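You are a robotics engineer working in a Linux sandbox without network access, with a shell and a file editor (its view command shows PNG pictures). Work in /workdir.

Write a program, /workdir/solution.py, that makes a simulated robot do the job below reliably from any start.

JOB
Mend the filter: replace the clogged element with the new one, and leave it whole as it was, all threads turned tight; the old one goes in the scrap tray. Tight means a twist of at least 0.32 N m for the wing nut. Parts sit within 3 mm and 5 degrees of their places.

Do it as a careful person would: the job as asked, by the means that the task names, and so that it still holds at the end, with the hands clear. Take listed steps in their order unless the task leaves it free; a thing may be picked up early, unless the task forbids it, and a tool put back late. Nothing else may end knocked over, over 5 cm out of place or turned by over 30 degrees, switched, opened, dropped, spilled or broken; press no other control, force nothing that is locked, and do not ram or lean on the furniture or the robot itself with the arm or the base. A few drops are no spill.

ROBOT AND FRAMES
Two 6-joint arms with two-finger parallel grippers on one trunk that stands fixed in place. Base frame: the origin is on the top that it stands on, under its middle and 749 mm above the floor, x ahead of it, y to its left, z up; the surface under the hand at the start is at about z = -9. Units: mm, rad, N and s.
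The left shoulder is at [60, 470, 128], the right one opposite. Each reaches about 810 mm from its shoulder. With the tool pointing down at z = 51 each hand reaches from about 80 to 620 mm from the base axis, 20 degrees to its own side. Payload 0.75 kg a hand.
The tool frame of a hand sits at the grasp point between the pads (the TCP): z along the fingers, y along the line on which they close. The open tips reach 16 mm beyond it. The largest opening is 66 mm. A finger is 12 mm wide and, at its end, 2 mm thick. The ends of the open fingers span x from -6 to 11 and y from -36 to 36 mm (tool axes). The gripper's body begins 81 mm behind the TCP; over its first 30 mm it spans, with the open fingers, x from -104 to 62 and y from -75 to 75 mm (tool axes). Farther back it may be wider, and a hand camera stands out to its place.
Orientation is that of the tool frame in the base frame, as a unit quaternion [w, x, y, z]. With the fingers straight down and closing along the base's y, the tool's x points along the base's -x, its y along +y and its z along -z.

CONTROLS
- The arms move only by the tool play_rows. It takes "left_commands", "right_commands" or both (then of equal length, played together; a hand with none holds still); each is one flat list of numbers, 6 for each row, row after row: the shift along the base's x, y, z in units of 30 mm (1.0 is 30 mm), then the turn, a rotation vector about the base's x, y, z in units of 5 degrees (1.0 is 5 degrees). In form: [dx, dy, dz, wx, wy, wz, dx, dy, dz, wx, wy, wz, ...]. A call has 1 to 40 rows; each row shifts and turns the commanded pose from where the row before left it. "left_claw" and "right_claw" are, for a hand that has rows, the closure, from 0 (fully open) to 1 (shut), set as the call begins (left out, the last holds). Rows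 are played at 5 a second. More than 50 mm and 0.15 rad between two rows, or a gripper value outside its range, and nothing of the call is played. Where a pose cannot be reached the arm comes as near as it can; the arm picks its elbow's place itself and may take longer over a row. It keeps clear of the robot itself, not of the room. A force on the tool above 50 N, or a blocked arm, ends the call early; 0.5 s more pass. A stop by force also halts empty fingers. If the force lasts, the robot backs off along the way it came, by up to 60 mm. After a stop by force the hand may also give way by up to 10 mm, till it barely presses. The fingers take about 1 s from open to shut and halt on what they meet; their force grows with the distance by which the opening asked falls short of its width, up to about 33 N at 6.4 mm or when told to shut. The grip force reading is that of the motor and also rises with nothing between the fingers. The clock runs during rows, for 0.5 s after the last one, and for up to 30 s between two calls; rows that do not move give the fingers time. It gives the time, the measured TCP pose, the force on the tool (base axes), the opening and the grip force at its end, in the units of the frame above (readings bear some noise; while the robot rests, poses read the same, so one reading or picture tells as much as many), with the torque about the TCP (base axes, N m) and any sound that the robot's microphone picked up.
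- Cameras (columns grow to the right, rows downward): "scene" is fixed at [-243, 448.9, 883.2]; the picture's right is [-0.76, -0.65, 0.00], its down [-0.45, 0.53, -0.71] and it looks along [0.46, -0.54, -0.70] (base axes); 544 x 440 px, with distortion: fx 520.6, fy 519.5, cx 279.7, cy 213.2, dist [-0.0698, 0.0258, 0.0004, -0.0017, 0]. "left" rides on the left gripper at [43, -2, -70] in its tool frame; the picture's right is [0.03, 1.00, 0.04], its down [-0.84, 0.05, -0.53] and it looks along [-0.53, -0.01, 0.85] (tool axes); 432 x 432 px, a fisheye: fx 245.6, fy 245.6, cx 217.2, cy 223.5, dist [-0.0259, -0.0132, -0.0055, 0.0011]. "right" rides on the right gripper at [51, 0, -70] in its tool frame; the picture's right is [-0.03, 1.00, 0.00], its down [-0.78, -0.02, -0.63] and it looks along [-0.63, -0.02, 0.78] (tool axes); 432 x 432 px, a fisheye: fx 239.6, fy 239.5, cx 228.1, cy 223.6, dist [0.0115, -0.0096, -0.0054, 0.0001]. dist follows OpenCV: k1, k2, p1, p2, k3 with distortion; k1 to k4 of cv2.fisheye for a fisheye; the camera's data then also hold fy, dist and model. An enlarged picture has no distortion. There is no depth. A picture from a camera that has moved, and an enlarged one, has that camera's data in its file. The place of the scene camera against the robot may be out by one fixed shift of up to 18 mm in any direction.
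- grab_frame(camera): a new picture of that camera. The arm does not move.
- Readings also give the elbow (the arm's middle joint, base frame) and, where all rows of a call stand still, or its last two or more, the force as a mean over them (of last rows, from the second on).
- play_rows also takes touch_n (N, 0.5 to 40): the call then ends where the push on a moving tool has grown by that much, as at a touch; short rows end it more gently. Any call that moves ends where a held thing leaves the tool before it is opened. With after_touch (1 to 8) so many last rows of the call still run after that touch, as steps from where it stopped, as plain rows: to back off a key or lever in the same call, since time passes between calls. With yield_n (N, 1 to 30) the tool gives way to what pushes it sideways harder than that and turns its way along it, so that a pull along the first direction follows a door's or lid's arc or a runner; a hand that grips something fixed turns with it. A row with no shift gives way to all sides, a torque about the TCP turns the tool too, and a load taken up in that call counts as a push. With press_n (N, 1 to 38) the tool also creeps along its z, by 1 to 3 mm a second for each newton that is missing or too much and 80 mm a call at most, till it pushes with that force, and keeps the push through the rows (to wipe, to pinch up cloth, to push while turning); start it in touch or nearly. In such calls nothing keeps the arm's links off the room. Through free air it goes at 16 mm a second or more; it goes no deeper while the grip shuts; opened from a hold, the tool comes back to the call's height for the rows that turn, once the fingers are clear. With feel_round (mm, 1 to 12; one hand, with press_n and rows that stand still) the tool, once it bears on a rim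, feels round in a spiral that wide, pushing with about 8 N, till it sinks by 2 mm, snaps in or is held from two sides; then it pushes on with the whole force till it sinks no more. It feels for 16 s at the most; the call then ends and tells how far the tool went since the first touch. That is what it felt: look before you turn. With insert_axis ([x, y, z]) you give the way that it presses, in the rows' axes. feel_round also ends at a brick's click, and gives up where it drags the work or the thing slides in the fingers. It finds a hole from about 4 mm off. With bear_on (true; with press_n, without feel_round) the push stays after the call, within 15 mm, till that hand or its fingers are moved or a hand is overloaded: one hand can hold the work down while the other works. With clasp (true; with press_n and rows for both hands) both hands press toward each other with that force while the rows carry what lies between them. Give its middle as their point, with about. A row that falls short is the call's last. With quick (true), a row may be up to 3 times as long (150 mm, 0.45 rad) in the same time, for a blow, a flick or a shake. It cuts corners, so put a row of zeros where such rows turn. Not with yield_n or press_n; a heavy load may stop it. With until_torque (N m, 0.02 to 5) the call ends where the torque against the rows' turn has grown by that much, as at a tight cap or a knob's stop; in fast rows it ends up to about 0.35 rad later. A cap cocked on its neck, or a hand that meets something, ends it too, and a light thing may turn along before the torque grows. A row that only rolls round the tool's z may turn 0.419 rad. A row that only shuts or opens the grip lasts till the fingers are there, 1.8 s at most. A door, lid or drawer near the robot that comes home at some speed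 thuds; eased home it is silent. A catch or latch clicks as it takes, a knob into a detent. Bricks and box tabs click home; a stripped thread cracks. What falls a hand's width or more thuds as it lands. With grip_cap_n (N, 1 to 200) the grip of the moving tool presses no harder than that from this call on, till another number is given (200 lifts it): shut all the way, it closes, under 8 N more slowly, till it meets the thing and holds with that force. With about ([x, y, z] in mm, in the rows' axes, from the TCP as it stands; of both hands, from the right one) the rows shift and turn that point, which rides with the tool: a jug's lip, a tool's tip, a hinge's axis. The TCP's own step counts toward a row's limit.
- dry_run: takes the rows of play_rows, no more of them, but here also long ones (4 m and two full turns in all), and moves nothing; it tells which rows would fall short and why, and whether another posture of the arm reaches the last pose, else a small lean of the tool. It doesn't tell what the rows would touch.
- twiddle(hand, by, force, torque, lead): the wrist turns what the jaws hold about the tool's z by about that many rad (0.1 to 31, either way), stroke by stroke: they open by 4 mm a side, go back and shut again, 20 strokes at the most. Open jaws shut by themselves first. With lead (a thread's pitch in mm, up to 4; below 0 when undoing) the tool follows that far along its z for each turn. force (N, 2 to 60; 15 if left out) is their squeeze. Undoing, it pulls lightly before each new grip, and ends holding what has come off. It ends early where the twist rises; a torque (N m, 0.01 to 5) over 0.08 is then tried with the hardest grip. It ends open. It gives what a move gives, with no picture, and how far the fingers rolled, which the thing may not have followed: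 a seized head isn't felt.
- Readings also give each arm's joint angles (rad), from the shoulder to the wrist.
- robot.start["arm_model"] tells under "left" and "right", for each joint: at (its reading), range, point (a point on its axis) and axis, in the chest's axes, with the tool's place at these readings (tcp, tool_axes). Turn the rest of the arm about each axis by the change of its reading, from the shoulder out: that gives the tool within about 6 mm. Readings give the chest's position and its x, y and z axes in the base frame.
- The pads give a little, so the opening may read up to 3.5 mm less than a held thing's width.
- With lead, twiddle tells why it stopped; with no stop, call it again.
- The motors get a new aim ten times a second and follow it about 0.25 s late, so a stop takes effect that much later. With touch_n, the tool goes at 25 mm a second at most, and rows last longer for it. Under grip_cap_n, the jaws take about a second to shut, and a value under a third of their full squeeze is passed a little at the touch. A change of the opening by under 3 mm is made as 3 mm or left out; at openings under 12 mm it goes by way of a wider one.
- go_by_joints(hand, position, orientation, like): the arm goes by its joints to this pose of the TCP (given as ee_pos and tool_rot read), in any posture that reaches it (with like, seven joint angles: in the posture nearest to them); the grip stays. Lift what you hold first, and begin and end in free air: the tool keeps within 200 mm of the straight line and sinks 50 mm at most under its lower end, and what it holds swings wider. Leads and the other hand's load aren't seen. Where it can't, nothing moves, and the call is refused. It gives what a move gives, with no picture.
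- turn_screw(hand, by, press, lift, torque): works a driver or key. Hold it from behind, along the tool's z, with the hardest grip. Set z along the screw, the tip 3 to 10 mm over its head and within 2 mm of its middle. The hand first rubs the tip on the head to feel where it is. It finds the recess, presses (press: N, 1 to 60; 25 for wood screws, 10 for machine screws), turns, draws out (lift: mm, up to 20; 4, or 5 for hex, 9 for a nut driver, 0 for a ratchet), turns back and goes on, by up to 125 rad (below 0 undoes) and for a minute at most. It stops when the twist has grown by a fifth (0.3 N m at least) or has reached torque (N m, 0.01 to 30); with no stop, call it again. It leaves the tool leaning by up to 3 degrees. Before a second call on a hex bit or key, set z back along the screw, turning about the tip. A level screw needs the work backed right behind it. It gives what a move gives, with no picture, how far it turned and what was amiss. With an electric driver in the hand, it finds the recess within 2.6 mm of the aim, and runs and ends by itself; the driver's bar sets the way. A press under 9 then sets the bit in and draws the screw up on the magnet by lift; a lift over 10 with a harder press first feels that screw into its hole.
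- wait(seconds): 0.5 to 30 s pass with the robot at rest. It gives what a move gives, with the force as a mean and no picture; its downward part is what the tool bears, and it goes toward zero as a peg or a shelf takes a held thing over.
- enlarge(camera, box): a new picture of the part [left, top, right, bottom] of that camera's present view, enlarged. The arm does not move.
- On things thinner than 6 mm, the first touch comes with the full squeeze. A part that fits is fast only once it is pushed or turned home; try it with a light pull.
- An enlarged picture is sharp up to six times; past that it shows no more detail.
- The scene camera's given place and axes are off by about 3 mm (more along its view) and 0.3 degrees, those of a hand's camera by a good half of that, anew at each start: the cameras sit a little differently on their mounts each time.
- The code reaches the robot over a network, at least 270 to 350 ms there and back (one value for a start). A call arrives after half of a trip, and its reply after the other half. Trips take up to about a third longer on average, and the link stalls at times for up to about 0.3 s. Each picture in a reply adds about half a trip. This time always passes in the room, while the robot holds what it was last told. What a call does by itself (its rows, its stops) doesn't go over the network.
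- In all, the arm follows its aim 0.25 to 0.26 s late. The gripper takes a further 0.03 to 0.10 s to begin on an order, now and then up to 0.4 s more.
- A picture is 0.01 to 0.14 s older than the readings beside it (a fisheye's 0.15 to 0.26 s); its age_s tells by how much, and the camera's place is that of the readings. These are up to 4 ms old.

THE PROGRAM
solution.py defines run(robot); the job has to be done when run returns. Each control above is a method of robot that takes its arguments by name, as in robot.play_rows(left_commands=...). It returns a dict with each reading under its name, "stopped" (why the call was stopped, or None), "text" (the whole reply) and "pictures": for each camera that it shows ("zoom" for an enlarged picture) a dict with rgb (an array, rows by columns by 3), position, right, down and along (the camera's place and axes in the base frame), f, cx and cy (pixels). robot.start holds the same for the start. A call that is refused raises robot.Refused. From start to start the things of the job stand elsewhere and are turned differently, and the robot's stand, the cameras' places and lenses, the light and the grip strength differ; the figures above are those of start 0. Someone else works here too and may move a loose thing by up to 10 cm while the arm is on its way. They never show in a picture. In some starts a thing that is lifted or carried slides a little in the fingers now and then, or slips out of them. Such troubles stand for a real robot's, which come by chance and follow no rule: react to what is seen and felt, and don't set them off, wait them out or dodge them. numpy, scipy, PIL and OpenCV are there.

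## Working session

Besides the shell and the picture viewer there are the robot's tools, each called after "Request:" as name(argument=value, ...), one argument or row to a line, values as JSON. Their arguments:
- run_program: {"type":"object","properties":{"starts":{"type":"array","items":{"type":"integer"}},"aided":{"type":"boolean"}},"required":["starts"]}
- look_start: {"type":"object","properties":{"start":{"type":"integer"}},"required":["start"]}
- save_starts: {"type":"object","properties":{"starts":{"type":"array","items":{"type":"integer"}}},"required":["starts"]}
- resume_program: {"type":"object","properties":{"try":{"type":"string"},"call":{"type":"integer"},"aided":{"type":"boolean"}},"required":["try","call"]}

Start 0 reads:
time: 0.0
left_ee_pos: [299.9, 468.8, 336.8]
left_tool_rot: [-0.01, 0.0, 1.0, 0.001]
left_contact_force: [1.0, -0.4, -0.3]
left_ft_torque: [0.01, -0.01, 0.0]
left_width: 66.0
left_gripper_force: 0.1
left_joint angles: [0.005, -0.318, 0.0, 1.531, -0.002, 1.948, 0.003]
left_elbow: [23.2, 470.0, 432.1]
right_ee_pos: [290.3, -302.0, 342.5]
right_tool_rot: [-0.007, -0.001, 1.0, -0.005]
right_contact_force: [0.4, 0.1, 0.0]
right_ft_torque: [-0.03, 0.02, -0.01]
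right_width: 66.0
right_gripper_force: 0.1
right_joint angles: [0.63, -0.168, 0.0, 1.37, 0.002, 1.957, 0.628]
right_elbow: [67.0, -465.0, 433.9]
chest position: [0.1, 0.2, 128.1]
chest axes: [[1.0, 0.0004, 0.0], [-0.0004, 1.0, 0.0], [0.0, 0.0, 1.0]]
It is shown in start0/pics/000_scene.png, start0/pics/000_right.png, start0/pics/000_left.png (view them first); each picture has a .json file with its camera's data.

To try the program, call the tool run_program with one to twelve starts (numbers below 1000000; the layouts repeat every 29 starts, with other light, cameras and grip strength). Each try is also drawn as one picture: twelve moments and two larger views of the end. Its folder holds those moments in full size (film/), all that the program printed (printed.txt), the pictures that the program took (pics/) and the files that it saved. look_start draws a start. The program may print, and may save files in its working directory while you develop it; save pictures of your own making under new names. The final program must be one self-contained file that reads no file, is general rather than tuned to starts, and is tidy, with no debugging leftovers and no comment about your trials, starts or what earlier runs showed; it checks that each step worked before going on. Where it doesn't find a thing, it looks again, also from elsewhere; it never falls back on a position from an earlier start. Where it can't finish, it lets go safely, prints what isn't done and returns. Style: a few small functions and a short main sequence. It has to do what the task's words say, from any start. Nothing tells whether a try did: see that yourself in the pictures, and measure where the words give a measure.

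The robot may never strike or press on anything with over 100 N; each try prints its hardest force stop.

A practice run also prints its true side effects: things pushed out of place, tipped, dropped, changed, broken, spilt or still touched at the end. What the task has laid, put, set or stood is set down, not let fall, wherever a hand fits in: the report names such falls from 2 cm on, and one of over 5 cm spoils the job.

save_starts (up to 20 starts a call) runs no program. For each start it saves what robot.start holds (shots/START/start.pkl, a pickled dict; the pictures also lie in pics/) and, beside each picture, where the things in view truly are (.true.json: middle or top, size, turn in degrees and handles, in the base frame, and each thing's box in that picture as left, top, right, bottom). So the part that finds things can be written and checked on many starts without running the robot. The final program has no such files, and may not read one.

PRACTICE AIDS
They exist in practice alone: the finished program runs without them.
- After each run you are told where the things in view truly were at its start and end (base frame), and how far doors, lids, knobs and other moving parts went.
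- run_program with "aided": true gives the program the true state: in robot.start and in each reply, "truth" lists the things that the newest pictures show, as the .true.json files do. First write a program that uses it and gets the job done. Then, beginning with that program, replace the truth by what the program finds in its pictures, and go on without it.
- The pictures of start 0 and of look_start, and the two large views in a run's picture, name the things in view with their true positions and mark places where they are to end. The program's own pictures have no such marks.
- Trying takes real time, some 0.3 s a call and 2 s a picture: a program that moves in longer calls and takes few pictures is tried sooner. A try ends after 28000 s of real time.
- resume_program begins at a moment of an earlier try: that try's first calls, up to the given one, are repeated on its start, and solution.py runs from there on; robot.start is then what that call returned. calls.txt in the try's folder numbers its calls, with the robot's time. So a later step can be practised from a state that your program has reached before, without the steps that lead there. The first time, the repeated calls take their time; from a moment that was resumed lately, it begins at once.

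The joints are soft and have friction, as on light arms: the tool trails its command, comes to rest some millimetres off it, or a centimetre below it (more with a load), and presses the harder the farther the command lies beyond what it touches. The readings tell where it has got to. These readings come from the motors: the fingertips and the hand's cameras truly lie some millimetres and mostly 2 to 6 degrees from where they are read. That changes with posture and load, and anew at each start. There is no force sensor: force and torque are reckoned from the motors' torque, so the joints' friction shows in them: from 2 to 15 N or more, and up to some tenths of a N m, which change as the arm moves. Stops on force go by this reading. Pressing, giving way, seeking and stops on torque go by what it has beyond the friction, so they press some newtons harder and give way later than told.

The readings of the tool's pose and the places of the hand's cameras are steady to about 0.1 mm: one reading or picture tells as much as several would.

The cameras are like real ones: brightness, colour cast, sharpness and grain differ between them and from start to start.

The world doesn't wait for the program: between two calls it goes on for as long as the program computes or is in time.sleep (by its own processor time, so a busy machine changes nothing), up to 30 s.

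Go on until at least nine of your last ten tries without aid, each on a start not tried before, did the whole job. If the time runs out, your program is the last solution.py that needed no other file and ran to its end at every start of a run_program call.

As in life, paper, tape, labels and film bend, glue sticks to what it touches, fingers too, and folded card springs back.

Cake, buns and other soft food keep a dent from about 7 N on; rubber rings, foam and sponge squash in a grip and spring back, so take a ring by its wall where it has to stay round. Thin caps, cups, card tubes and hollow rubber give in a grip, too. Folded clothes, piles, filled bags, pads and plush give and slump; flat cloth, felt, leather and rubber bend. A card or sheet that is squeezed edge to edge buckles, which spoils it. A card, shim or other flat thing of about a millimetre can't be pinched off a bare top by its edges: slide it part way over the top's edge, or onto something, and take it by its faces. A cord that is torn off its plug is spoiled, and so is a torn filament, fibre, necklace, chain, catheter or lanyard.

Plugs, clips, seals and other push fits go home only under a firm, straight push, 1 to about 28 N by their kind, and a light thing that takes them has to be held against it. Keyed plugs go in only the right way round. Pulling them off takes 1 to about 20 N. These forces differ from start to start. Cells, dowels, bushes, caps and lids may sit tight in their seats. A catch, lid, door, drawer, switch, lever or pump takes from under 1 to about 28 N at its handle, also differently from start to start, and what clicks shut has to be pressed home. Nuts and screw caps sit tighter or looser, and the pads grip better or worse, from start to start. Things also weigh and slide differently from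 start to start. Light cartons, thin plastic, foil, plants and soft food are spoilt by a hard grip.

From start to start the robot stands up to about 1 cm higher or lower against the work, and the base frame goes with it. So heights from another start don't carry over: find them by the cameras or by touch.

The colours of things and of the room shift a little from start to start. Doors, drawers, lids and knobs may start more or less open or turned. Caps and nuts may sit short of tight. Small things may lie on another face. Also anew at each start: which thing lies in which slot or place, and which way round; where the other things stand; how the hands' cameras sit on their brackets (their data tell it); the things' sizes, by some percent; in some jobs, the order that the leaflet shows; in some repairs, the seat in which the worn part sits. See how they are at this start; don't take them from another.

```bash
cd /workdir; ls -laR . | head -50; cat start0/pics/*.json; nproc; free -g; python3 -V
```

```text
.:
total 16
drwxr-xr-x  4 agent agent 4096 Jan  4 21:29 .
drwxr-xr-x 22 root  root  4096 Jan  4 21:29 ..
drwxr-xr-x  2 agent agent 4096 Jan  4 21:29 pics
drwxr-xr-x  3 agent agent 4096 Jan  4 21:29 start0

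./pics:
total 8
drwxr-xr-x 2 agent agent 4096 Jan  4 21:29 .
drwxr-xr-x 4 agent agent 4096 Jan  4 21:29 ..

./start0:
total 12
drwxr-xr-x 3 agent agent 4096 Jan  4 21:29 .
drwxr-xr-x 4 agent agent 4096 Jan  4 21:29 ..
drwxr-xr-x 2 agent agent 4096 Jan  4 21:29 pics

./start0/pics:
total 752
drwxr-xr-x 2 agent agent   4096 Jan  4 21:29 .
drwxr-xr-x 3 agent agent   4096 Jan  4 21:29 ..
-rw-r--r-- 1 agent agent    274 Jan  1  1970 000_left.json
-rw-r--r-- 1 agent agent 221963 Jan  1  1970 000_left.png
-rw-r--r-- 1 agent agent    275 Jan  1  1970 000_right.json
-rw-r--r-- 1 agent agent 215613 Jan  1  1970 000_right.png
-rw-r--r-- 1 agent agent    275 Jan  1  1970 000_scene.json
-rw-r--r-- 1 agent agent 306648 Jan  1  1970 000_scene.png
{"position": [257.6, 466.4, 407.6], "right": [-0.0328, 0.9989, -0.0335], "down": [0.8553, 0.0454, 0.5162], "along": [0.5172, -0.0118, -0.8558], "f": 245.6, "cx": 217.2, "cy": 223.5, "fy": 245.6, "dist": [-0.0259, -0.0132, -0.0055, 0.0011], "model": "fisheye", "age_s": 0.23}{"position": [240.3, -300.2, 412.6], "right": [0.0308, 0.9995, -0.0106], "down": [0.7866, -0.0177, 0.6172], "along": [0.6167, -0.0273, -0.7868], "f": 239.6, "cx": 228.1, "cy": 223.6, "fy": 239.5, "dist": [0.0115, -0.0096, -0.0054, 0.0001], "model": "fisheye", "age_s": 0.206}{"position": [-243.0, 448.9, 883.2], "right": [-0.7598, -0.6502, 0.0], "down": [-0.4548, 0.5314, -0.7147], "along": [0.4647, -0.543, -0.6995], "f": 520.6, "cx": 279.7, "cy": 213.2, "fy": 519.5, "dist": [-0.0698, 0.0258, 0.0004, -0.0017, 0], "model": "radial", "age_s": 0.095}2
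               total        used        free      shared  buff/cache   available
Mem:               3           0           3           0           0           3
Swap:              0           0           0
Python 3.13.15
```

View /workdir/start0/pics/000_scene.png

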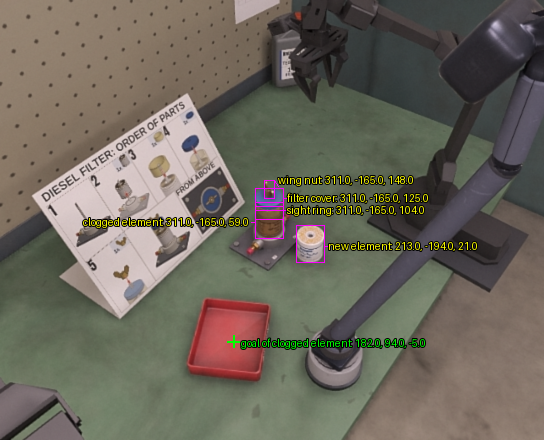

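View /workdir/start0/pics/000_right.png

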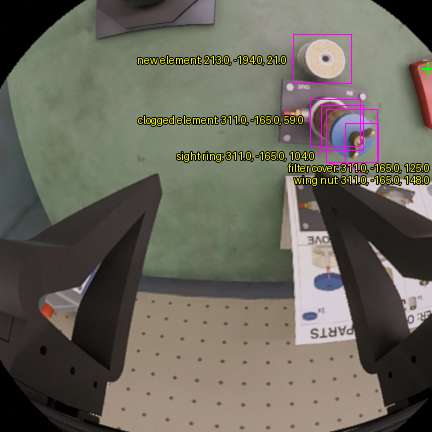

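View /workdir/start0/pics/000_left.png

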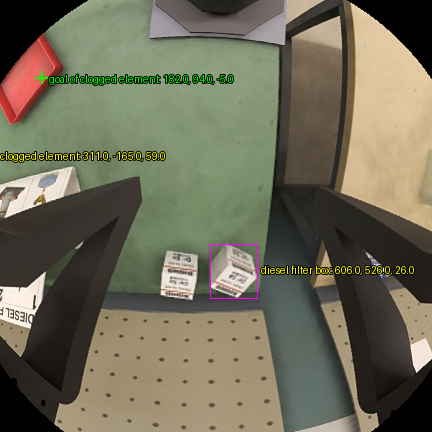

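Request:
save_starts(
  starts=[0,1,2,3,4,5,6,7,8,9,10,11,12,13,14,15,16,17,18,19],
)

```text
shots/0: start.pkl, pics/000_scene.true.json, pics/000_right.true.json, pics/000_left.true.json
shots/1: start.pkl, pics/000_scene.true.json, pics/000_right.true.json, pics/000_left.true.json
shots/2: start.pkl, pics/000_scene.true.json, pics/000_right.true.json, pics/000_left.true.json
shots/3: start.pkl, pics/000_scene.true.json, pics/000_right.true.json, pics/000_left.true.json
shots/4: start.pkl, pics/000_scene.true.json, pics/000_right.true.json, pics/000_left.true.json
shots/5: start.pkl, pics/000_scene.true.json, pics/000_right.true.json, pics/000_left.true.json
shots/6: start.pkl, pics/000_scene.true.json, pics/000_right.true.json, pics/000_left.true.json
shots/7: start.pkl, pics/000_scene.true.json, pics/000_right.true.json, pics/000_left.true.json
shots/8: start.pkl, pics/000_scene.true.json, pics/000_right.true.json, pics/000_left.true.json
shots/9: start.pkl, pics/000_scene.true.json, pics/000_right.true.json, pics/000_left.true.json
shots/10: start.pkl, pics/000_scene.true.json, pics/000_right.true.json, pics/000_left.true.json
shots/11: start.pkl, pics/000_scene.true.json, pics/000_right.true.json, pics/000_left.true.json
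shots/12: start.pkl, pics/000_scene.true.json, pics/000_right.true.json, pics/000_left.true.json
shots/13: start.pkl, pics/000_scene.true.json, pics/000_right.true.json, pics/000_left.true.json
shots/14: start.pkl, pics/000_scene.true.json, pics/000_right.true.json, pics/000_left.true.json
shots/15: start.pkl, pics/000_scene.true.json, pics/000_right.true.json, pics/000_left.true.json
shots/16: start.pkl, pics/000_scene.true.json, pics/000_right.true.json, pics/000_left.true.json
shots/17: start.pkl, pics/000_scene.true.json, pics/000_right.true.json, pics/000_left.true.json
shots/18: start.pkl, pics/000_scene.true.json, pics/000_right.true.json, pics/000_left.true.json
shots/19: start.pkl, pics/000_scene.true.json, pics/000_right.true.json, pics/000_left.true.json
```

```bash
cd /workdir; ls -R shots | head -40; cat shots/0/pics/*scene.true.json; python3 -c "
import pickle
d=pickle.load(open('shots/0/start.pkl','rb'))
for k,v in d.items():
    if k!='pictures': print(k,v)
print({k:{a:b for a,b in v.items() if a!='rgb'} for k,v in d['pictures'].items()})
"
```

```text
shots:
0
1
10
11
12
13
14
15
16
17
18
19
2
3
4
5
6
7
8
9

shots/0:
pics
start.pkl

shots/0/pics:
000_left.json
000_left.png
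000_left.true.json
000_right.json
000_right.png
000_right.true.json
000_scene.json
000_scene.png
000_scene.true.json

shots/1:
pics
start.pkl
{"time_s": 0.0, "things": [{"name": "new element", "centre": [213.0, -194.0, 21.0], "size": [61.0, 61.0, 61.0], "yaw": -160.0, "tilt": 0, "foot_top_z": [-9.0, 52.0], "box": [296, 225, 324, 262]}, {"name": "sight ring", "centre": [311.0, -165.0, 104.0], "size": [61.0, 61.0, 27.0], "yaw": -86.0, "tilt": 0, "foot_top_z": [90.0, 117.0], "box": [255, 202, 283, 219]}, {"name": "filter cover", "centre": [311.0, -165.0, 125.0], "size": [61.0, 61.0, 15.0], "yaw": -86.0, "tilt": 0, "foot_top_z": [117.0, 132.0], "box": [255, 188, 283, 210]}, {"name": "wing nut", "centre": [311.0, -165.0, 148.0], "size": [46.0, 20.0, 26.0], "yaw": 155.0, "tilt": 0, "foot_top_z": [135.0, 161.0], "box": [264, 180, 274, 198]}, {"name": "clogged element", "centre": [311.0, -165.0, 59.0], "size": [61.0, 61.0, 61.0], "yaw": -86.0, "tilt": 0, "foot_top_z": [29.0, 90.0], "box": [255, 206, 283, 238]}, {"name": "scrap tray", "top": [182.0, 94.0, -5.0], "size": [151.0, 131.0], "yaw": -56.0}, {"name": "diesel filter box", "centre": [606.0, 526.0, 26.0], "size": [68.0, 68.0, 71.0], "yaw": -118.0, "tilt": 0, "foot_top_z": [-9.0, 62.0]}]}stopped None
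text time: 0.0
left_ee_pos: [299.9, 468.8, 336.8]
left_tool_rot: [-0.01, 0.0, 1.0, 0.001]
left_contact_force: [1.0, -0.4, -0.3]
left_ft_torque: [0.01, -0.01, 0.0]
left_width: 66.0
left_gripper_force: 0.1
left_joint angles: [0.005, -0.318, 0.0, 1.531, -0.002, 1.948, 0.003]
left_elbow: [23.2, 470.0, 432.1]
right_ee_pos: [290.3, -302.0, 342.5]
right_tool_rot: [-0.007, -0.001, 1.0, -0.005]
right_contact_force: [0.4, 0.1, 0.0]
right_ft_torque: [-0.03, 0.02, -0.01]
right_width: 66.0
right_gripper_force: 0.1
right_joint angles: [0.63, -0.168, 0.0, 1.37, 0.002, 1.957, 0.628]
right_elbow: [67.0, -465.0, 433.9]
chest position: [0.1, 0.2, 128.1]
chest axes: [[1.0, 0.0004, 0.0], [-0.0004, 1.0, 0.0], [0.0, 0.0, 1.0]]
time 0.0
left_ee_pos [299.9, 468.8, 336.8]
left_tool_rot [-0.01, 0.0, 1.0, 0.001]
left_contact_force [1.0, -0.4, -0.3]
left_ft_torque [0.01, -0.01, 0.0]
left_width 66.0
left_gripper_force 0.1
left_joint angles [0.005, -0.318, 0.0, 1.531, -0.002, 1.948, 0.003]
left_elbow [23.2, 470.0, 432.1]
right_ee_pos [290.3, -302.0, 342.5]
right_tool_rot [-0.007, -0.001, 1.0, -0.005]
right_contact_force [0.4, 0.1, 0.0]
right_ft_torque [-0.03, 0.02, -0.01]
right_width 66.0
right_gripper_force 0.1
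right_joint angles [0.63, -0.168, 0.0, 1.37, 0.002, 1.957, 0.628]
right_elbow [67.0, -465.0, 433.9]
chest position [0.1, 0.2, 128.1]
chest axes [[1.0, 0.0004, 0.0], [-0.0004, 1.0, 0.0], [0.0, 0.0, 1.0]]
arm_model {'left': {'at': [0.00541, -0.3173, 0.0, 1.53135, -0.00122, 1.94709, 0.00401], 'range': [[-3.05433, 3.05433], [-1.81514, 1.22173], [0.0, 0.0], [0.03491, 3.10669], [-3.05433, 3.05433], [-1.8326, 2.19911], [-3.05433, 3.05433]], 'point': [[60.0, 470.0, -48.0], [60.0, 470.0, 0.0], [60.0, 470.0, 0.0], [23.0, 470.2, 303.6], [210.4, 469.2, 373.5], [304.1, 468.7, 408.4], [302.0, 468.8, 303.7]], 'axis': [[0.0, 0.0, -1.0], [0.0054, 1.0, 0.0], [0.0, 0.0, 0.0], [0.0054, 1.0, 0.0], [-0.937, 0.005, -0.3493], [0.005, 1.0, 0.0011], [0.0195, -0.0012, 0.9998]], 'slides': [False, False, False, False, False, False, False], 'tcp': [300.2, 468.9, 208.7], 'tool_axes': [[-0.9998, 0.0002, 0.0187], [0.0002, 1.0, 0.0012], [-0.0187, 0.0012, -0.9998]]}, 'right': {'at': [0.62989, -0.1679, 0.0, 1.36956, 0.00105, 1.95721, 0.62779], 'range': [[-3.05433, 3.05433], [-1.81514, 1.22173], [0.0, 0.0], [0.03491, 3.10669], [-3.05433, 3.05433], [-1.8326, 2.19911], [-3.05433, 3.05433]], 'point': [[60.0, -470.0, -48.0], [60.0, -470.0, 0.0], [60.0, -470.0, 0.0], [66.9, -464.9, 305.8], [217.7, -355.1, 377.9], [293.0, -300.1, 414.0], [291.5, -301.1, 309.3]], 'axis': [[0.0, 0.0, 1.0], [-0.589, 0.8081, 0.0], [0.0, 0.0, 0.0], [-0.589, 0.8081, 0.0], [0.7537, 0.5494, 0.3608], [-0.5893, 0.8079, 0.001], [-0.0145, -0.0094, -0.9999]], 'slides': [False, False, False, False, False, False, False], 'tcp': [290.2, -302.0, 214.3], 'tool_axes': [[-0.9999, -0.0016, 0.0137], [-0.0017, 1.0, -0.0093], [-0.0137, -0.0094, -0.9999]]}}
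{'scene': {'position': array([-243. ,  448.9,  883.2]), 'right': array([-0.7598, -0.6502,  0.    ]), 'down': array([-0.4548,  0.5314, -0.7147]), 'along': array([ 0.4647, -0.543 , -0.6995]), 'f': 520.6, 'cx': 279.7, 'cy': 213.2, 'fy': 519.5, 'dist': array([-0.0698,  0.0258,  0.0004, -0.0017,  0.    ]), 'model': 'radial', 'age_s': 0.095}, 'right': {'position': array([ 240.3, -300.2,  412.6]), 'right': array([ 0.0308,  0.9995, -0.0106]), 'down': array([ 0.7866, -0.0177,  0.6172]), 'along': array([ 0.6167, -0.0273, -0.7868]), 'f': 239.6, 'cx': 228.1, 'cy': 223.6, 'fy': 239.5, 'dist': array([ 0.0115, -0.0096, -0.0054,  0.0001]), 'model': 'fisheye', 'age_s': 0.206}, 'left': {'position': array([257.6, 466.4, 407.6]), 'right': array([-0.0328,  0.9989, -0.0335]), 'down': array([0.8553, 0.0454, 0.5162]), 'along': array([ 0.5172, -0.0118, -0.8558]), 'f': 245.6, 'cx': 217.2, 'cy': 223.5, 'fy': 245.6, 'dist': array([-0.0259, -0.0132, -0.0055,  0.0011]), 'model': 'fisheye', 'age_s': 0.23}}
```

Request:
save_starts(
  starts=[20,21,22,23,24,25,26,27,28,29,30,31,32,33,34,35,36,37,38,39],
)

```text
shots/20: start.pkl, pics/000_scene.true.json, pics/000_right.true.json, pics/000_left.true.json
shots/21: start.pkl, pics/000_scene.true.json, pics/000_right.true.json, pics/000_left.true.json
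shots/22: start.pkl, pics/000_scene.true.json, pics/000_right.true.json, pics/000_left.true.json
shots/23: start.pkl, pics/000_scene.true.json, pics/000_right.true.json, pics/000_left.true.json
shots/24: start.pkl, pics/000_scene.true.json, pics/000_right.true.json, pics/000_left.true.json
shots/25: start.pkl, pics/000_scene.true.json, pics/000_right.true.json, pics/000_left.true.json
shots/26: start.pkl, pics/000_scene.true.json, pics/000_right.true.json, pics/000_left.true.json
shots/27: start.pkl, pics/000_scene.true.json, pics/000_right.true.json, pics/000_left.true.json
shots/28: start.pkl, pics/000_scene.true.json, pics/000_right.true.json, pics/000_left.true.json
shots/29: start.pkl, pics/000_scene.true.json, pics/000_right.true.json, pics/000_left.true.json
shots/30: start.pkl, pics/000_scene.true.json, pics/000_right.true.json, pics/000_left.true.json
shots/31: start.pkl, pics/000_scene.true.json, pics/000_right.true.json, pics/000_left.true.json
shots/32: start.pkl, pics/000_scene.true.json, pics/000_right.true.json, pics/000_left.true.json
shots/33: start.pkl, pics/000_scene.true.json, pics/000_right.true.json, pics/000_left.true.json
shots/34: start.pkl, pics/000_scene.true.json, pics/000_right.true.json, pics/000_left.true.json
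shots/35: start.pkl, pics/000_scene.true.json, pics/000_right.true.json, pics/000_left.true.json
shots/36: start.pkl, pics/000_scene.true.json, pics/000_right.true.json, pics/000_left.true.json
shots/37: start.pkl, pics/000_scene.true.json, pics/000_right.true.json, pics/000_left.true.json
shots/38: start.pkl, pics/000_scene.true.json, pics/000_right.true.json, pics/000_left.true.json
shots/39: start.pkl, pics/000_scene.true.json, pics/000_right.true.json, pics/000_left.true.json
```

```bash
cd /workdir; mkdir -p tools v; cat > tools/sum.py <<'E'
import json,pickle,glob
import numpy as np
for s in range(40):
    th={}
    for c in ['scene','right','left']:
        for t in json.load(open(f'shots/{s}/pics/000_{c}.true.json'))['things']: th[t['name']]=t
    d=pickle.load(open(f'shots/{s}/start.pkl','rb'))
    print('---',s,d['right_ee_pos'],d['left_ee_pos'],d['pictures']['scene']['position'])
    for n,t in th.items():
        print('   ',n,t.get('centre',t.get('top')),t['size'],t['yaw'],t.get('tilt'),t.get('foot_top_z'), {k:v for k,v in t.items() if k not in('name','centre','top','size','yaw','tilt','foot_top_z','box')} or '')
E
python3 tools/sum.py | sed 's/\.0//g' | head -150
python3 -c "
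from PIL import Image
W=Image.new('RGB',(544*4,440*3))
for i in range(12): W.paste(Image.open(f'shots/{i}/pics/000_scene.png'),(544*(i%4),440*(i//4)))
W.save('v/m.png')"
```

```text
--- 0 [290.3, -302, 342.5] [299.9, 468.8, 336.8] [-243.   448.9  883.2]
    new element [213, -194, 21] [61, 61, 61] -160 0 [-9, 52] 
    sight ring [311, -165, 104] [61, 61, 27] -86 0 [90, 117] 
    filter cover [311, -165, 125] [61, 61, 15] -86 0 [117, 132] 
    wing nut [311, -165, 148] [46, 20, 26] 155 0 [135, 161] 
    clogged element [311, -165, 59] [61, 61, 61] -86 0 [29, 90] 
    scrap tray [182, 94, -5] [151, 131] -56 None None 
    diesel filter box [606, 526, 26] [68, 68, 71] -118 0 [-9, 62] 
--- 1 [291.1, -201.2, 307.9] [282.9, 62.8, 307.2] [-301.4  714.5  863.5]
    new element [421, -239, 27] [59, 59, 59] -70 0 [-2, 57] 
    sight ring [333, -55, 107] [59, 59, 27] -87 0 [94, 121] 
    filter cover [333, -55, 128] [59, 59, 14] -87 0 [121, 135] 
    wing nut [333, -55, 150] [45, 19, 25] 118 0 [137, 162] 
    clogged element [333, -55, 64] [59, 59, 59] -87 0 [35, 94] 
    scrap tray [200, 102, 14] [171, 141, 32] -61 0 [-2, 30] 
    leaflet [613, 57, 136] [437, 200, 276] -73 0 [-2, 273] 
--- 2 [260.9, -124.4, 309.4] [276.1, 88.3, 308.5] [-181.4 -507.8 1178.3]
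    new element [353, -245, 26] [61, 61, 61] -103 0 [-5, 56] 
    sight ring [302, -66, 107] [61, 61, 27] -89 0 [94, 121] 
    filter cover [302, -66, 128] [61, 61, 15] -89 0 [121, 135] 
    wing nut [302, -66, 150] [46, 20, 26] -176 0 [137, 162] 
    clogged element [302, -66, 63] [61, 61, 61] -89 0 [33, 94] 
    scrap tray [356, 195, 12] [171, 125, 34] -75 0 [-5, 29] 
    leaflet [610, -15, 123] [406, 186, 257] -94 0 [-5, 252] 
--- 3 [256.4, -368.4, 325.6] [299.8, 469.5, 323.7] [-348.7  767.5  703. ]
    new element [210, -313, 23] [59, 59, 59] 144 0 [-6, 53] 
    sight ring [210, -156, 103] [59, 59, 26] -92 0 [89, 116] 
    filter cover [210, -156, 123] [59, 59, 14] -92 0 [116, 130] 
    wing nut [210, -156, 144] [45, 19, 25] -154 0 [132, 157] 
    clogged element [210, -156, 60] [59, 59, 59] -92 0 [30, 89] 
    scrap tray [80, 187, -2] [143, 123] -110 None None 
    leaflet [463, -226, 126] [419, 192, 264] -91 0 [-6, 258] 
    diesel filter box [575, 381, 30] [70, 70, 73] -149 0 [-6, 67] 
--- 4 [301.1, -186.1, 311] [276.2, 87.3, 310.5] [-108.5 -530.7  739.3]
    new element [189, -196, 27] [61, 61, 61] 116 0 [-4, 57] 
    sight ring [274, -62, 108] [61, 61, 27] -94 0 [95, 122] 
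    filter cover [274, -62, 129] [61, 61, 15] -94 0 [122, 137] 
    wing nut [274, -62, 152] [46, 20, 26] 161 0 [139, 165] 
    clogged element [274, -62, 64] [61, 61, 61] -94 0 [34, 95] 
    scrap tray [261, 171, 15] [153, 132, 37] -64 0 [-4, 33] 
    leaflet [529, -57, 133] [433, 199, 274] -88 0 [-4, 270] 
--- 5 [272.2, -94.8, 302.2] [295.4, 196.4, 303.9] [-438.8  606.2 1011.4]
    new element [191, -138, 26] [58, 58, 58] -136 0 [-3, 55] 
    sight ring [262, 0, 104] [58, 58, 26] -95 0 [91, 117] 
    filter cover [262, 0, 124] [58, 58, 14] -95 0 [117, 131] 
    wing nut [262, 0, 144] [44, 19, 24] 165 0 [132, 157] 
    clogged element [262, 0, 62] [58, 58, 58] -95 0 [33, 91] 
    scrap tray [190, 220, 14] [159, 124, 33] -114 0 [-3, 31] 
    leaflet [506, 7, 122] [394, 181, 249] -81 0 [-3, 246] 
--- 6 [298.1, -190.4, 293.1] [280.3, 70, 292.2] [-418.2 -470.7  660.9]
    new element [40, -254, 19] [56, 56, 56] -120 0 [-9, 47] 
    sight ring [214, -70, 95] [56, 56, 25] -93 0 [82, 108] 
    filter cover [214, -70, 114] [56, 56, 14] -93 0 [108, 121] 
    wing nut [214, -70, 135] [43, 19, 24] 59 0 [123, 147] 
    clogged element [214, -70, 54] [56, 56, 56] -93 0 [26, 82] 
    scrap tray [145, 239, 7] [155, 124, 33] -95 0 [-9, 24] 
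    leaflet [488, -79, 127] [433, 198, 273] -95 0 [-9, 264] 
--- 7 [307.2, -174.5, 302.2] [277.7, 80.3, 301.6] [-257.1  571.   809.9]
    new element [152, -165, 25] [58, 58, 58] -155 0 [-4, 54] 
    sight ring [126, -19, 103] [58, 58, 26] -92 0 [90, 116] 
    filter cover [126, -19, 123] [58, 58, 14] -92 0 [116, 130] 
    wing nut [126, -19, 144] [44, 19, 25] 69 0 [132, 156] 
    clogged element [126, -19, 61] [58, 58, 58] -92 0 [32, 90] 
    scrap tray [6, 170, 14] [164, 136, 37] -121 0 [-4, 33] 
    leaflet [414, -88, 125] [409, 188, 258] -91 0 [-4, 254] 
--- 8 [278.4, -219.8, 298.7] [300.3, 469, 323.9] [-571.9 -674.6  853. ]
    new element [79, -125, 24] [57, 57, 57] -12 0 [-5, 52] 
    sight ring [264, -121, 100] [57, 57, 25] -85 0 [87, 113] 
    filter cover [264, -121, 120] [57, 57, 14] -85 0 [113, 126] 
    wing nut [264, -121, 140] [43, 19, 24] 101 0 [128, 152] 
    clogged element [264, -121, 59] [57, 57, 57] -85 0 [30, 87] 
    scrap tray [183, 126, 0] [165, 122] -87 None None 
    leaflet [525, -47, 120] [396, 181, 250] -97 0 [-5, 245] 
    diesel filter box [600, 466, 28] [63, 63, 66] -80 0 [-5, 61] 
--- 9 [299.2, -189.3, 313.6] [299.9, 469.3, 323.6] [-404.9  827.  1138.6]
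    new element [122, -169, 25] [63, 63, 63] 65 0 [-7, 56] 
    sight ring [295, -73, 109] [63, 63, 28] -88 0 [95, 123] 
    filter cover [295, -73, 131] [63, 63, 15] -88 0 [123, 139] 
    wing nut [295, -73, 154] [47, 21, 27] 26 0 [141, 167] 
    clogged element [295, -73, 64] [63, 63, 63] -88 0 [32, 95] 
    scrap tray [178, 194, 10] [148, 132, 34] -75 0 [-7, 27] 
    leaflet [603, -100, 136] [450, 206, 284] -88 0 [-7, 278] 
    diesel filter box [606, 582, 29] [69, 69, 72] -95 0 [-7, 65] 
--- 10 [322.7, -266, 294.4] [283.4, 56.2, 292.5] [-326.7 -744.1 1064. ]
    new element [137, -177, 22] [55, 55, 55] 133 0 [-5, 50] 
    sight ring [257, -152, 97] [55, 55, 25] -94 0 [84, 109] 
    filter cover [257, -152, 116] [55, 55, 13] -94 0 [109, 122] 
    wing nut [257, -152, 134] [42, 18, 23] -94 0 [122, 146] 
    clogged element [257, -152, 57] [55, 55, 55] -94 0 [29, 84] 
    scrap tray [296, 211, 11] [149, 131, 33] -150 0 [-5, 28] 
    leaflet [457, -181, 119] [392, 180, 248] -88 0 [-5, 242] 
--- 11 [300.4, -292.3, 323.4] [299.6, 470.6, 323.3] [-186.6 -455.8  861.1]
    new element [54, -214, 24] [54, 54, 54] 68 0 [-3, 51] 
    sight ring [207, -120, 97] [54, 54, 24] -86 0 [85, 109] 
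    filter cover [207, -120, 116] [54, 54, 13] -86 0 [109, 122] 
    wing nut [207, -120, 134] [41, 18, 23] -86 0 [122, 145] 
    clogged element [207, -120, 58] [54, 54, 54] -86 0 [31, 85] 
    scrap tray [255, 147, 1] [146, 116] -86 None None 
    leaflet [485, -139, 122] [394, 181, 249] -104 0 [-3, 246] 
    diesel filter box [563, 449, 31] [65, 65, 68] -96 0 [-3, 65] 
--- 12 [305.1, -287, 312.3] [300.1, 470, 324] [-138.7  597.1  826.7]
    new element [311, -330, 25] [62, 62, 62] -67 0 [-6, 56] 
    sight ring [277, -138, 108] [62, 62, 28] -89 0 [94, 122] 
    filter cover [277, -138, 129] [62, 62, 15] -89 0 [122, 137] 
    wing nut [277, -138, 153] [47, 20, 26] 149 0 [140, 166] 
    clogged element [277, -138, 63] [62, 62, 62] -89 0 [32, 94] 
    scrap tray [283, 131, -2] [156, 123] -98 None None 
    leaflet [501, -46, 125] [414, 190, 262] -95 0 [-6, 256] 
    diesel filter box [622, 398, 31] [70, 70, 73] -60 0 [-6, 67] 
--- 13 [273.5, -89.6, 308] [261.4, 126.4, 308.2] [-381.4  906.4 1428.6]
    new element [299, -220, 29] [59, 59, 59] 130 0 [0, 59] 
    sight ring [277, -43, 108] [59, 59, 26] -88 0 [95, 121] 
    filter cover [277, -43, 128] [59, 59, 14] -88 0 [121, 135] 
    wing nut [277, -43, 149] [44, 19, 25] 40 0 [136, 161] 
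    clogged element [277, -43, 66] [59, 59, 59] -88 0 [36, 95] 
    scrap tray [316, 298, 17] [148, 123, 35] -56 0 [0, 35] 
    leaflet [603, -31, 133] [422, 194, 267] -92 0 [0, 267] 
--- 14 [285, -39.7, 284.3] [392.5, 405.2, 285.9] [-253.6  538.5  731. ]
    new element [244, -76, 17] [54, 54, 54] 110 0 [-9, 44] 
    sight ring [189, 35, 90] [54, 54, 24] -88 0 [78, 102] 
    filter cover [189, 35, 108] [54, 54, 13] -88 0 [102, 115] 
    wing nut [189, 35, 128] [40, 18, 23] -121 0 [117, 140] 
    clogged element [189, 35, 51] [54, 54, 54] -88 0 [24, 78] 
    scrap tray [203, 288, 8] [157, 138, 35] -91 0 [-9, 25] 
    leaflet [464, 159, 113] [389, 178, 246] -73 0 [-9, 236] 
    diesel filter box [546, 721, 22] [60, 60, 63] -119 0 [-9, 54] 
--- 15 [311, -279.8, 344.5] [300.3, 471.1, 338.6] [  41.7 -516.1  997.5]
    new element [171, -258, 22] [57, 57, 57] -16 0 [-6, 51] 
    sight ring [223, -97, 99] [57, 57, 25] -87 0 [86, 111] 
    filter cover [223, -97, 118] [57, 57, 14] -87 0 [111, 125] 
    wing nut [223, -97, 137] [43, 19, 24] -87 0 [125, 149] 
    clogged element [223, -97, 57] [57, 57, 57] -87 0 [29, 86] 
    scrap tray [101, 195, -2] [148, 133] -124 None None 
    leaflet [498, -178, 125] [416, 191, 263] -69 0 [-6, 256] 
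    diesel filter box [584, 588, 27] [64, 64, 67] -86 0 [-6, 61] 
--- 16 [327.1, -360.8, 309.9] [396.3, 468, 302.8] [-109.6  524.4  967.5]
    new element [155, -274, 28] [59, 59, 59] -106 0 [-1, 58] 
    sight ring [235, -138, 108] [59, 59, 26] -88 0 [94, 121] 
    filter cover [235, -138, 128] [59, 59, 14] -88 0 [121, 135] 
    wing nut [235, -138, 148] [44, 19, 25] -88 0 [135, 160] 
    clogged element [235, -138, 65] [59, 59, 59] -88 0 [36, 94] 
    scrap tray [209, 155, 3] [161, 132] -84 None None 
    diesel filter box [581, 539, 34] [67, 67, 70] -100 0 [-1, 69] 
    leaflet [492, -68, 123] [393, 180, 248] -101 0 [-1, 247] 
--- 17 [313.9, -160.7, 291.5] [275.4, 89.2, 290.6] [-217.4  399.3  849.6]
    new element [219, -194, 18] [56, 56, 56] -108 0 [-9, 46] 
    sight ring [210, -57, 93] [56, 56, 25] -96 0 [81, 106] 
    filter cover [210, -57, 113] [56, 56, 13] -96 0 [106, 119] 
    wing nut [210, -57, 133] [42, 18, 24] -134 0 [121, 144] 
    clogged element [210, -57, 53] [56, 56, 56] -96 0 [25, 81] Exception ignored on flushing sys.stdout:
BrokenPipeError: [Errno 32] Broken pipe
```

View /workdir/v/m.png

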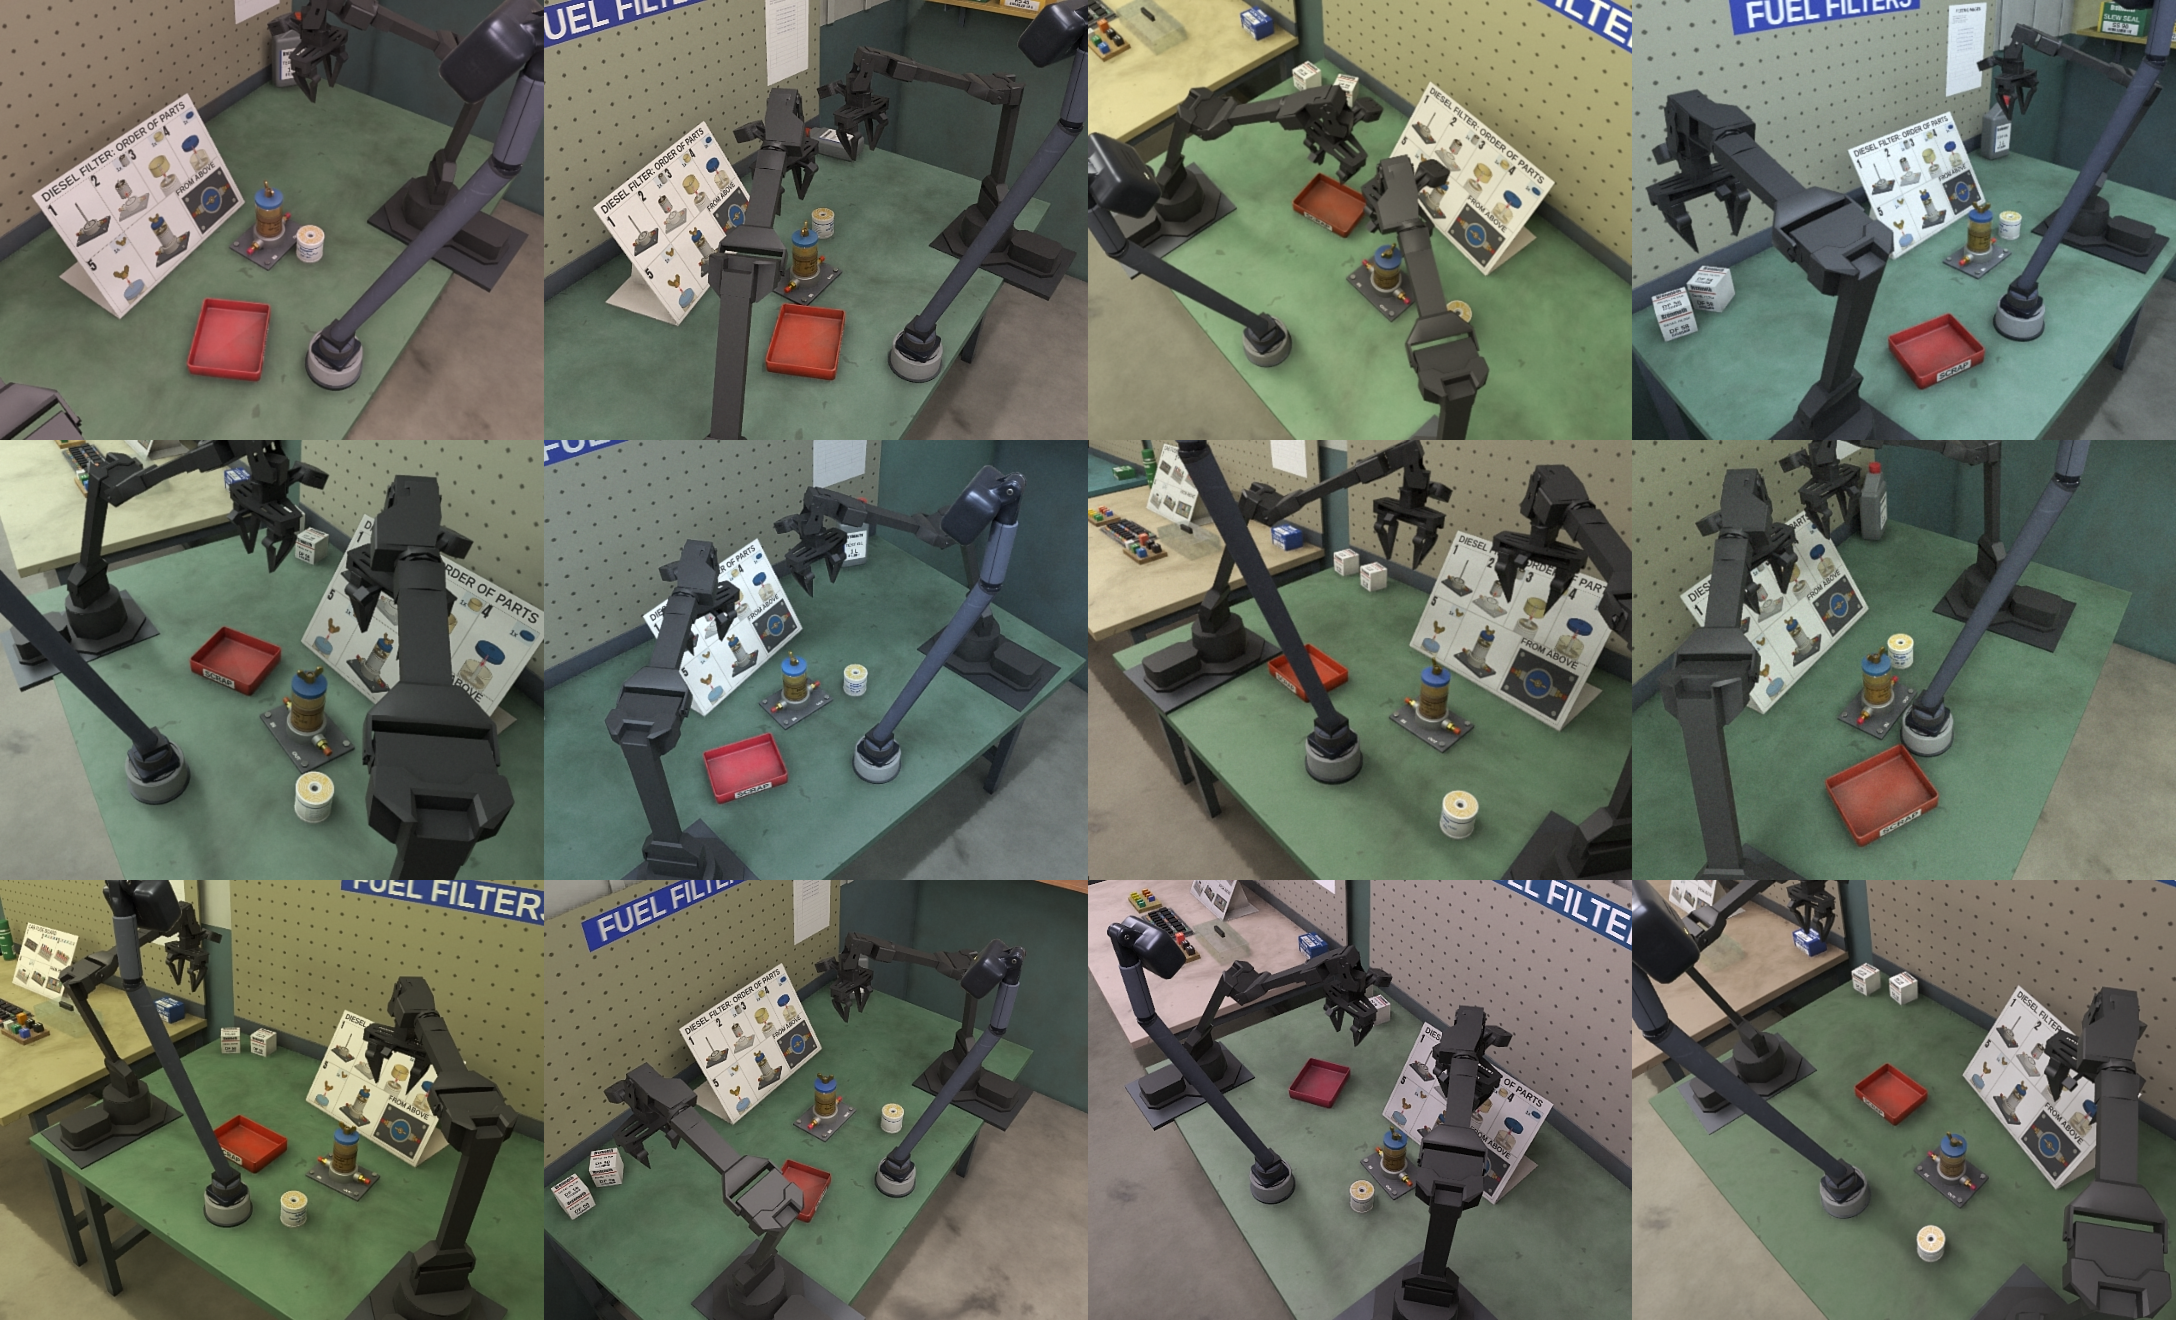

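```bash
cd /workdir; cat > tools/sum.py <<'E'
import json,pickle,glob
import numpy as np
for s in range(40):
    th={}
    for c in ['scene','right','left']:
        for t in json.load(open(f'shots/{s}/pics/000_{c}.true.json'))['things']: th[t['name']]=t
    d=pickle.load(open(f'shots/{s}/start.pkl','rb'))
    g=lambda n:[int(x) for x in th[n].get('centre',th[n].get('top'))[:2]] if n in th else None
    w=th['wing nut'];c=th['filter cover']
    print(s,'F',g('filter cover'),'N',g('new element'),'T',g('scrap tray'),'L',g('leaflet'),th.get('leaflet',{}).get('yaw'),'D',c['size'][0],'z',th['new element']['foot_top_z'][0],'gap',w['foot_top_z'][0]-c['foot_top_z'][1],'sh',d['arm_model']['right']['point'][1][:2],d['chest position'][2],'R',np.round(d['right_ee_pos']), 'dT',int(np.hypot(*(np.array(g('scrap tray'))-d['arm_model']['right']['point'][1][:2]))))
E
python3 tools/sum.py | sed 's/\.0//g'
cat > solution.py <<'E'
import numpy as np
def run(robot):
    r=robot.enlarge(camera='scene',box=[20,85,255,320])
    print({k:v for k,v in r.items() if k!='pictures'})
    print({k:{a:(b if a!='rgb' else b.shape) for a,b in v.items()} for k,v in r['pictures'].items()})
    r=robot.enlarge(camera='scene',box=[225,170,335,280])
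    r=robot.enlarge(camera='scene',box=[40,140,150,250])
    r=robot.enlarge(camera='scene',box=[120,100,230,210])
    r=robot.enlarge(camera='right',box=[270,30,410,170])
    print({k:{a:(b if a!='rgb' else b.shape) for a,b in v.items()} for k,v in r['pictures'].items()})
    r=robot.play_rows(right_commands=[0,1,0,0,0,0]*4)
    print({k:v for k,v in r.items() if k!='pictures'})
    print(list(r['pictures']))
    r=robot.play_rows(right_commands=[0,0,-1,0,0,0]*4)
    r=robot.grab_frame(camera='right')
    print({k:v for k,v in r.items() if k!='pictures'})
    r=robot.dry_run(right_commands=[0,20,0,0,0,0])
    print({k:v for k,v in r.items() if k!='pictures'})
    print([a for a in dir(robot) if not a.startswith('_')])
E
```

```text
0 F [311, -165] N [213, -194] T [182, 94] L None None D 61 z -9 gap 3 sh [60, -470] 128.1 R [ 290. -302.  342.] dT 577
1 F [333, -55] N [421, -239] T [200, 102] L [613, 57] -73 D 59 z -2 gap 2 sh [60, -470] 128 R [ 291. -201.  308.] dT 588
2 F [302, -66] N [353, -245] T [356, 195] L [610, -15] -94 D 61 z -5 gap 2 sh [60, -470] 127.9 R [ 261. -124.  309.] dT 727
3 F [210, -156] N [210, -313] T [80, 187] L [463, -226] -91 D 59 z -6 gap 2 sh [60, -470] 127.8 R [ 256. -368.  326.] dT 657
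4 F [274, -62] N [189, -196] T [261, 171] L [529, -57] -88 D 61 z -4 gap 2 sh [60, -470] 127.9 R [ 301. -186.  311.] dT 671
5 F [262, 0] N [191, -138] T [190, 220] L [506, 7] -81 D 58 z -3 gap 1 sh [60, -470] 128 R [272. -95. 302.] dT 702
6 F [214, -70] N [40, -254] T [145, 239] L [488, -79] -95 D 56 z -9 gap 2 sh [60, -470] 128 R [ 298. -190.  293.] dT 714
7 F [126, -19] N [152, -165] T [6, 170] L [414, -88] -91 D 58 z -4 gap 2 sh [60, -470] 128.1 R [ 307. -174.  302.] dT 642
8 F [264, -121] N [79, -125] T [183, 126] L [525, -47] -97 D 57 z -5 gap 2 sh [60, -470] 128 R [ 278. -220.  299.] dT 608
9 F [295, -73] N [122, -169] T [178, 194] L [603, -100] -88 D 63 z -7 gap 2 sh [60, -470] 127.9 R [ 299. -189.  314.] dT 674
10 F [257, -152] N [137, -177] T [296, 211] L [457, -181] -88 D 55 z -5 gap 0 sh [60, -470] 128.2 R [ 323. -266.  294.] dT 720
11 F [207, -120] N [54, -214] T [255, 147] L [485, -139] -104 D 54 z -3 gap 0 sh [60, -470] 128 R [ 300. -292.  323.] dT 647
12 F [277, -138] N [311, -330] T [283, 131] L [501, -46] -95 D 62 z -6 gap 3 sh [60, -470] 127.9 R [ 305. -287.  312.] dT 641
13 F [277, -43] N [299, -220] T [316, 298] L [603, -31] -92 D 59 z 0 gap 1 sh [60, -470] 128 R [274. -90. 308.] dT 809
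14 F [189, 35] N [244, -76] T [203, 288] L [464, 159] -73 D 54 z -9 gap 2 sh [60, -470] 128 R [285. -40. 284.] dT 771
15 F [223, -97] N [171, -258] T [101, 195] L [498, -178] -69 D 57 z -6 gap 0 sh [60, -470] 128 R [ 311. -280.  344.] dT 666
16 F [235, -138] N [155, -274] T [209, 155] L [492, -68] -101 D 59 z -1 gap 0 sh [60, -470] 127.9 R [ 327. -361.  310.] dT 642
17 F [210, -57] N [219, -194] T [175, 248] L [453, 21] -89 D 56 z -9 gap 2 sh [60, -470] 127.9 R [ 314. -161.  292.] dT 727
18 F [299, -42] N [175, -47] T [233, 169] L [532, -123] -67 D 54 z -5 gap 0 sh [60, -470] 128.1 R [ 316. -157.  290.] dT 662
19 F [247, -91] N [245, -329] T [111, 179] L [535, -169] -99 D 56 z -6 gap 2 sh [60, -470] 128 R [ 322. -266.  296.] dT 651
20 F [285, -118] N [197, -210] T [234, 207] L [534, -177] -80 D 58 z -4 gap 1 sh [60, -470] 128 R [ 293. -198.  332.] dT 699
21 F [227, -140] N [58, -207] T [272, 182] L [475, -211] -95 D 61 z -1 gap 0 sh [60, -470] 128.2 R [ 271. -319.  348.] dT 685
22 F [251, -5] N [222, -291] T [317, 303] L [531, -93] -91 D 62 z -9 gap 1 sh [60, -470] 128.1 R [ 268. -105.  308.] dT 814
23 F [299, 35] N [262, -177] T [312, 255] L [580, 114] -102 D 54 z -6 gap 3 sh [60, -470] 128.1 R [282. -54. 290.] dT 767
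24 F [265, 16] N [138, -176] T [390, 350] L [465, -8] -84 D 60 z -8 gap 0 sh [60, -470] 128 R [ 300. -469.  324.] dT 883
25 F [225, -166] N [168, -352] T [145, 119] L [449, -177] -107 D 62 z -6 gap 0 sh [60, -470] 128.1 R [ 320. -429.  314.] dT 595
26 F [175, -5] N [223, -323] T [189, 279] L [416, -91] -69 D 57 z -4 gap 1 sh [60, -470] 128 R [ 267. -108.  300.] dT 760
27 F [278, 27] N [270, -130] T [317, 260] L [558, 182] -96 D 59 z 0 gap 2 sh [60, -470] 128 R [281. -62. 308.] dT 773
28 F [317, 29] N [233, -32] T [164, 268] L [519, -3] -97 D 55 z -7 gap 0 sh [60, -470] 128 R [ 300. -470.  324.] dT 745
29 F [311, -165] N [213, -194] T [182, 94] L [513, 5] -84 D 61 z -9 gap 3 sh [60, -470] 128 R [ 269. -231.  308.] dT 577
30 F [333, -55] N [421, -239] T [200, 102] L None None D 59 z -2 gap 2 sh [60, -470] 128.1 R [ 294. -197.  309.] dT 588
31 F [302, -66] N [353, -245] T [356, 195] L [610, -15] -94 D 61 z -5 gap 2 sh [60, -470] 128.1 R [ 298. -191.  310.] dT 727
32 F [210, -156] N [210, -313] T [80, 187] L [463, -226] -91 D 59 z -6 gap 2 sh [60, -470] 128 R [ 299. -420.  306.] dT 657
33 F [274, -62] N [189, -196] T [261, 171] L [529, -57] -88 D 61 z -4 gap 2 sh [60, -470] 128.1 R [ 306. -176.  311.] dT 671
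34 F [262, 0] N [191, -138] T [190, 220] L [506, 7] -81 D 58 z -3 gap 1 sh [60, -470] 127.9 R [ 265. -114.  303.] dT 702
35 F [214, -70] N [40, -254] T [145, 239] L [488, -79] -95 D 56 z -9 gap 2 sh [60, -470] 127.9 R [ 281. -216.  294.] dT 714
36 F [126, -19] N [152, -165] T [6, 170] L [414, -88] -91 D 58 z -4 gap 2 sh [60, -470] 127.9 R [ 303. -182.  303.] dT 642
37 F [264, -121] N [79, -125] T [183, 126] L [525, -47] -97 D 57 z -5 gap 2 sh [60, -470] 127.9 R [ 349. -325.  299.] dT 608
38 F [295, -73] N [122, -169] T [178, 194] L [603, -100] -88 D 63 z -7 gap 2 sh [60, -470] 127.8 R [ 255. -135.  313.] dT 674
39 F [257, -151] N [137, -177] T [296, 211] L [457, -180] -88 D 55 z -5 gap 0 sh [60, -470] 128 R [ 305. -286.  294.] dT 720
```

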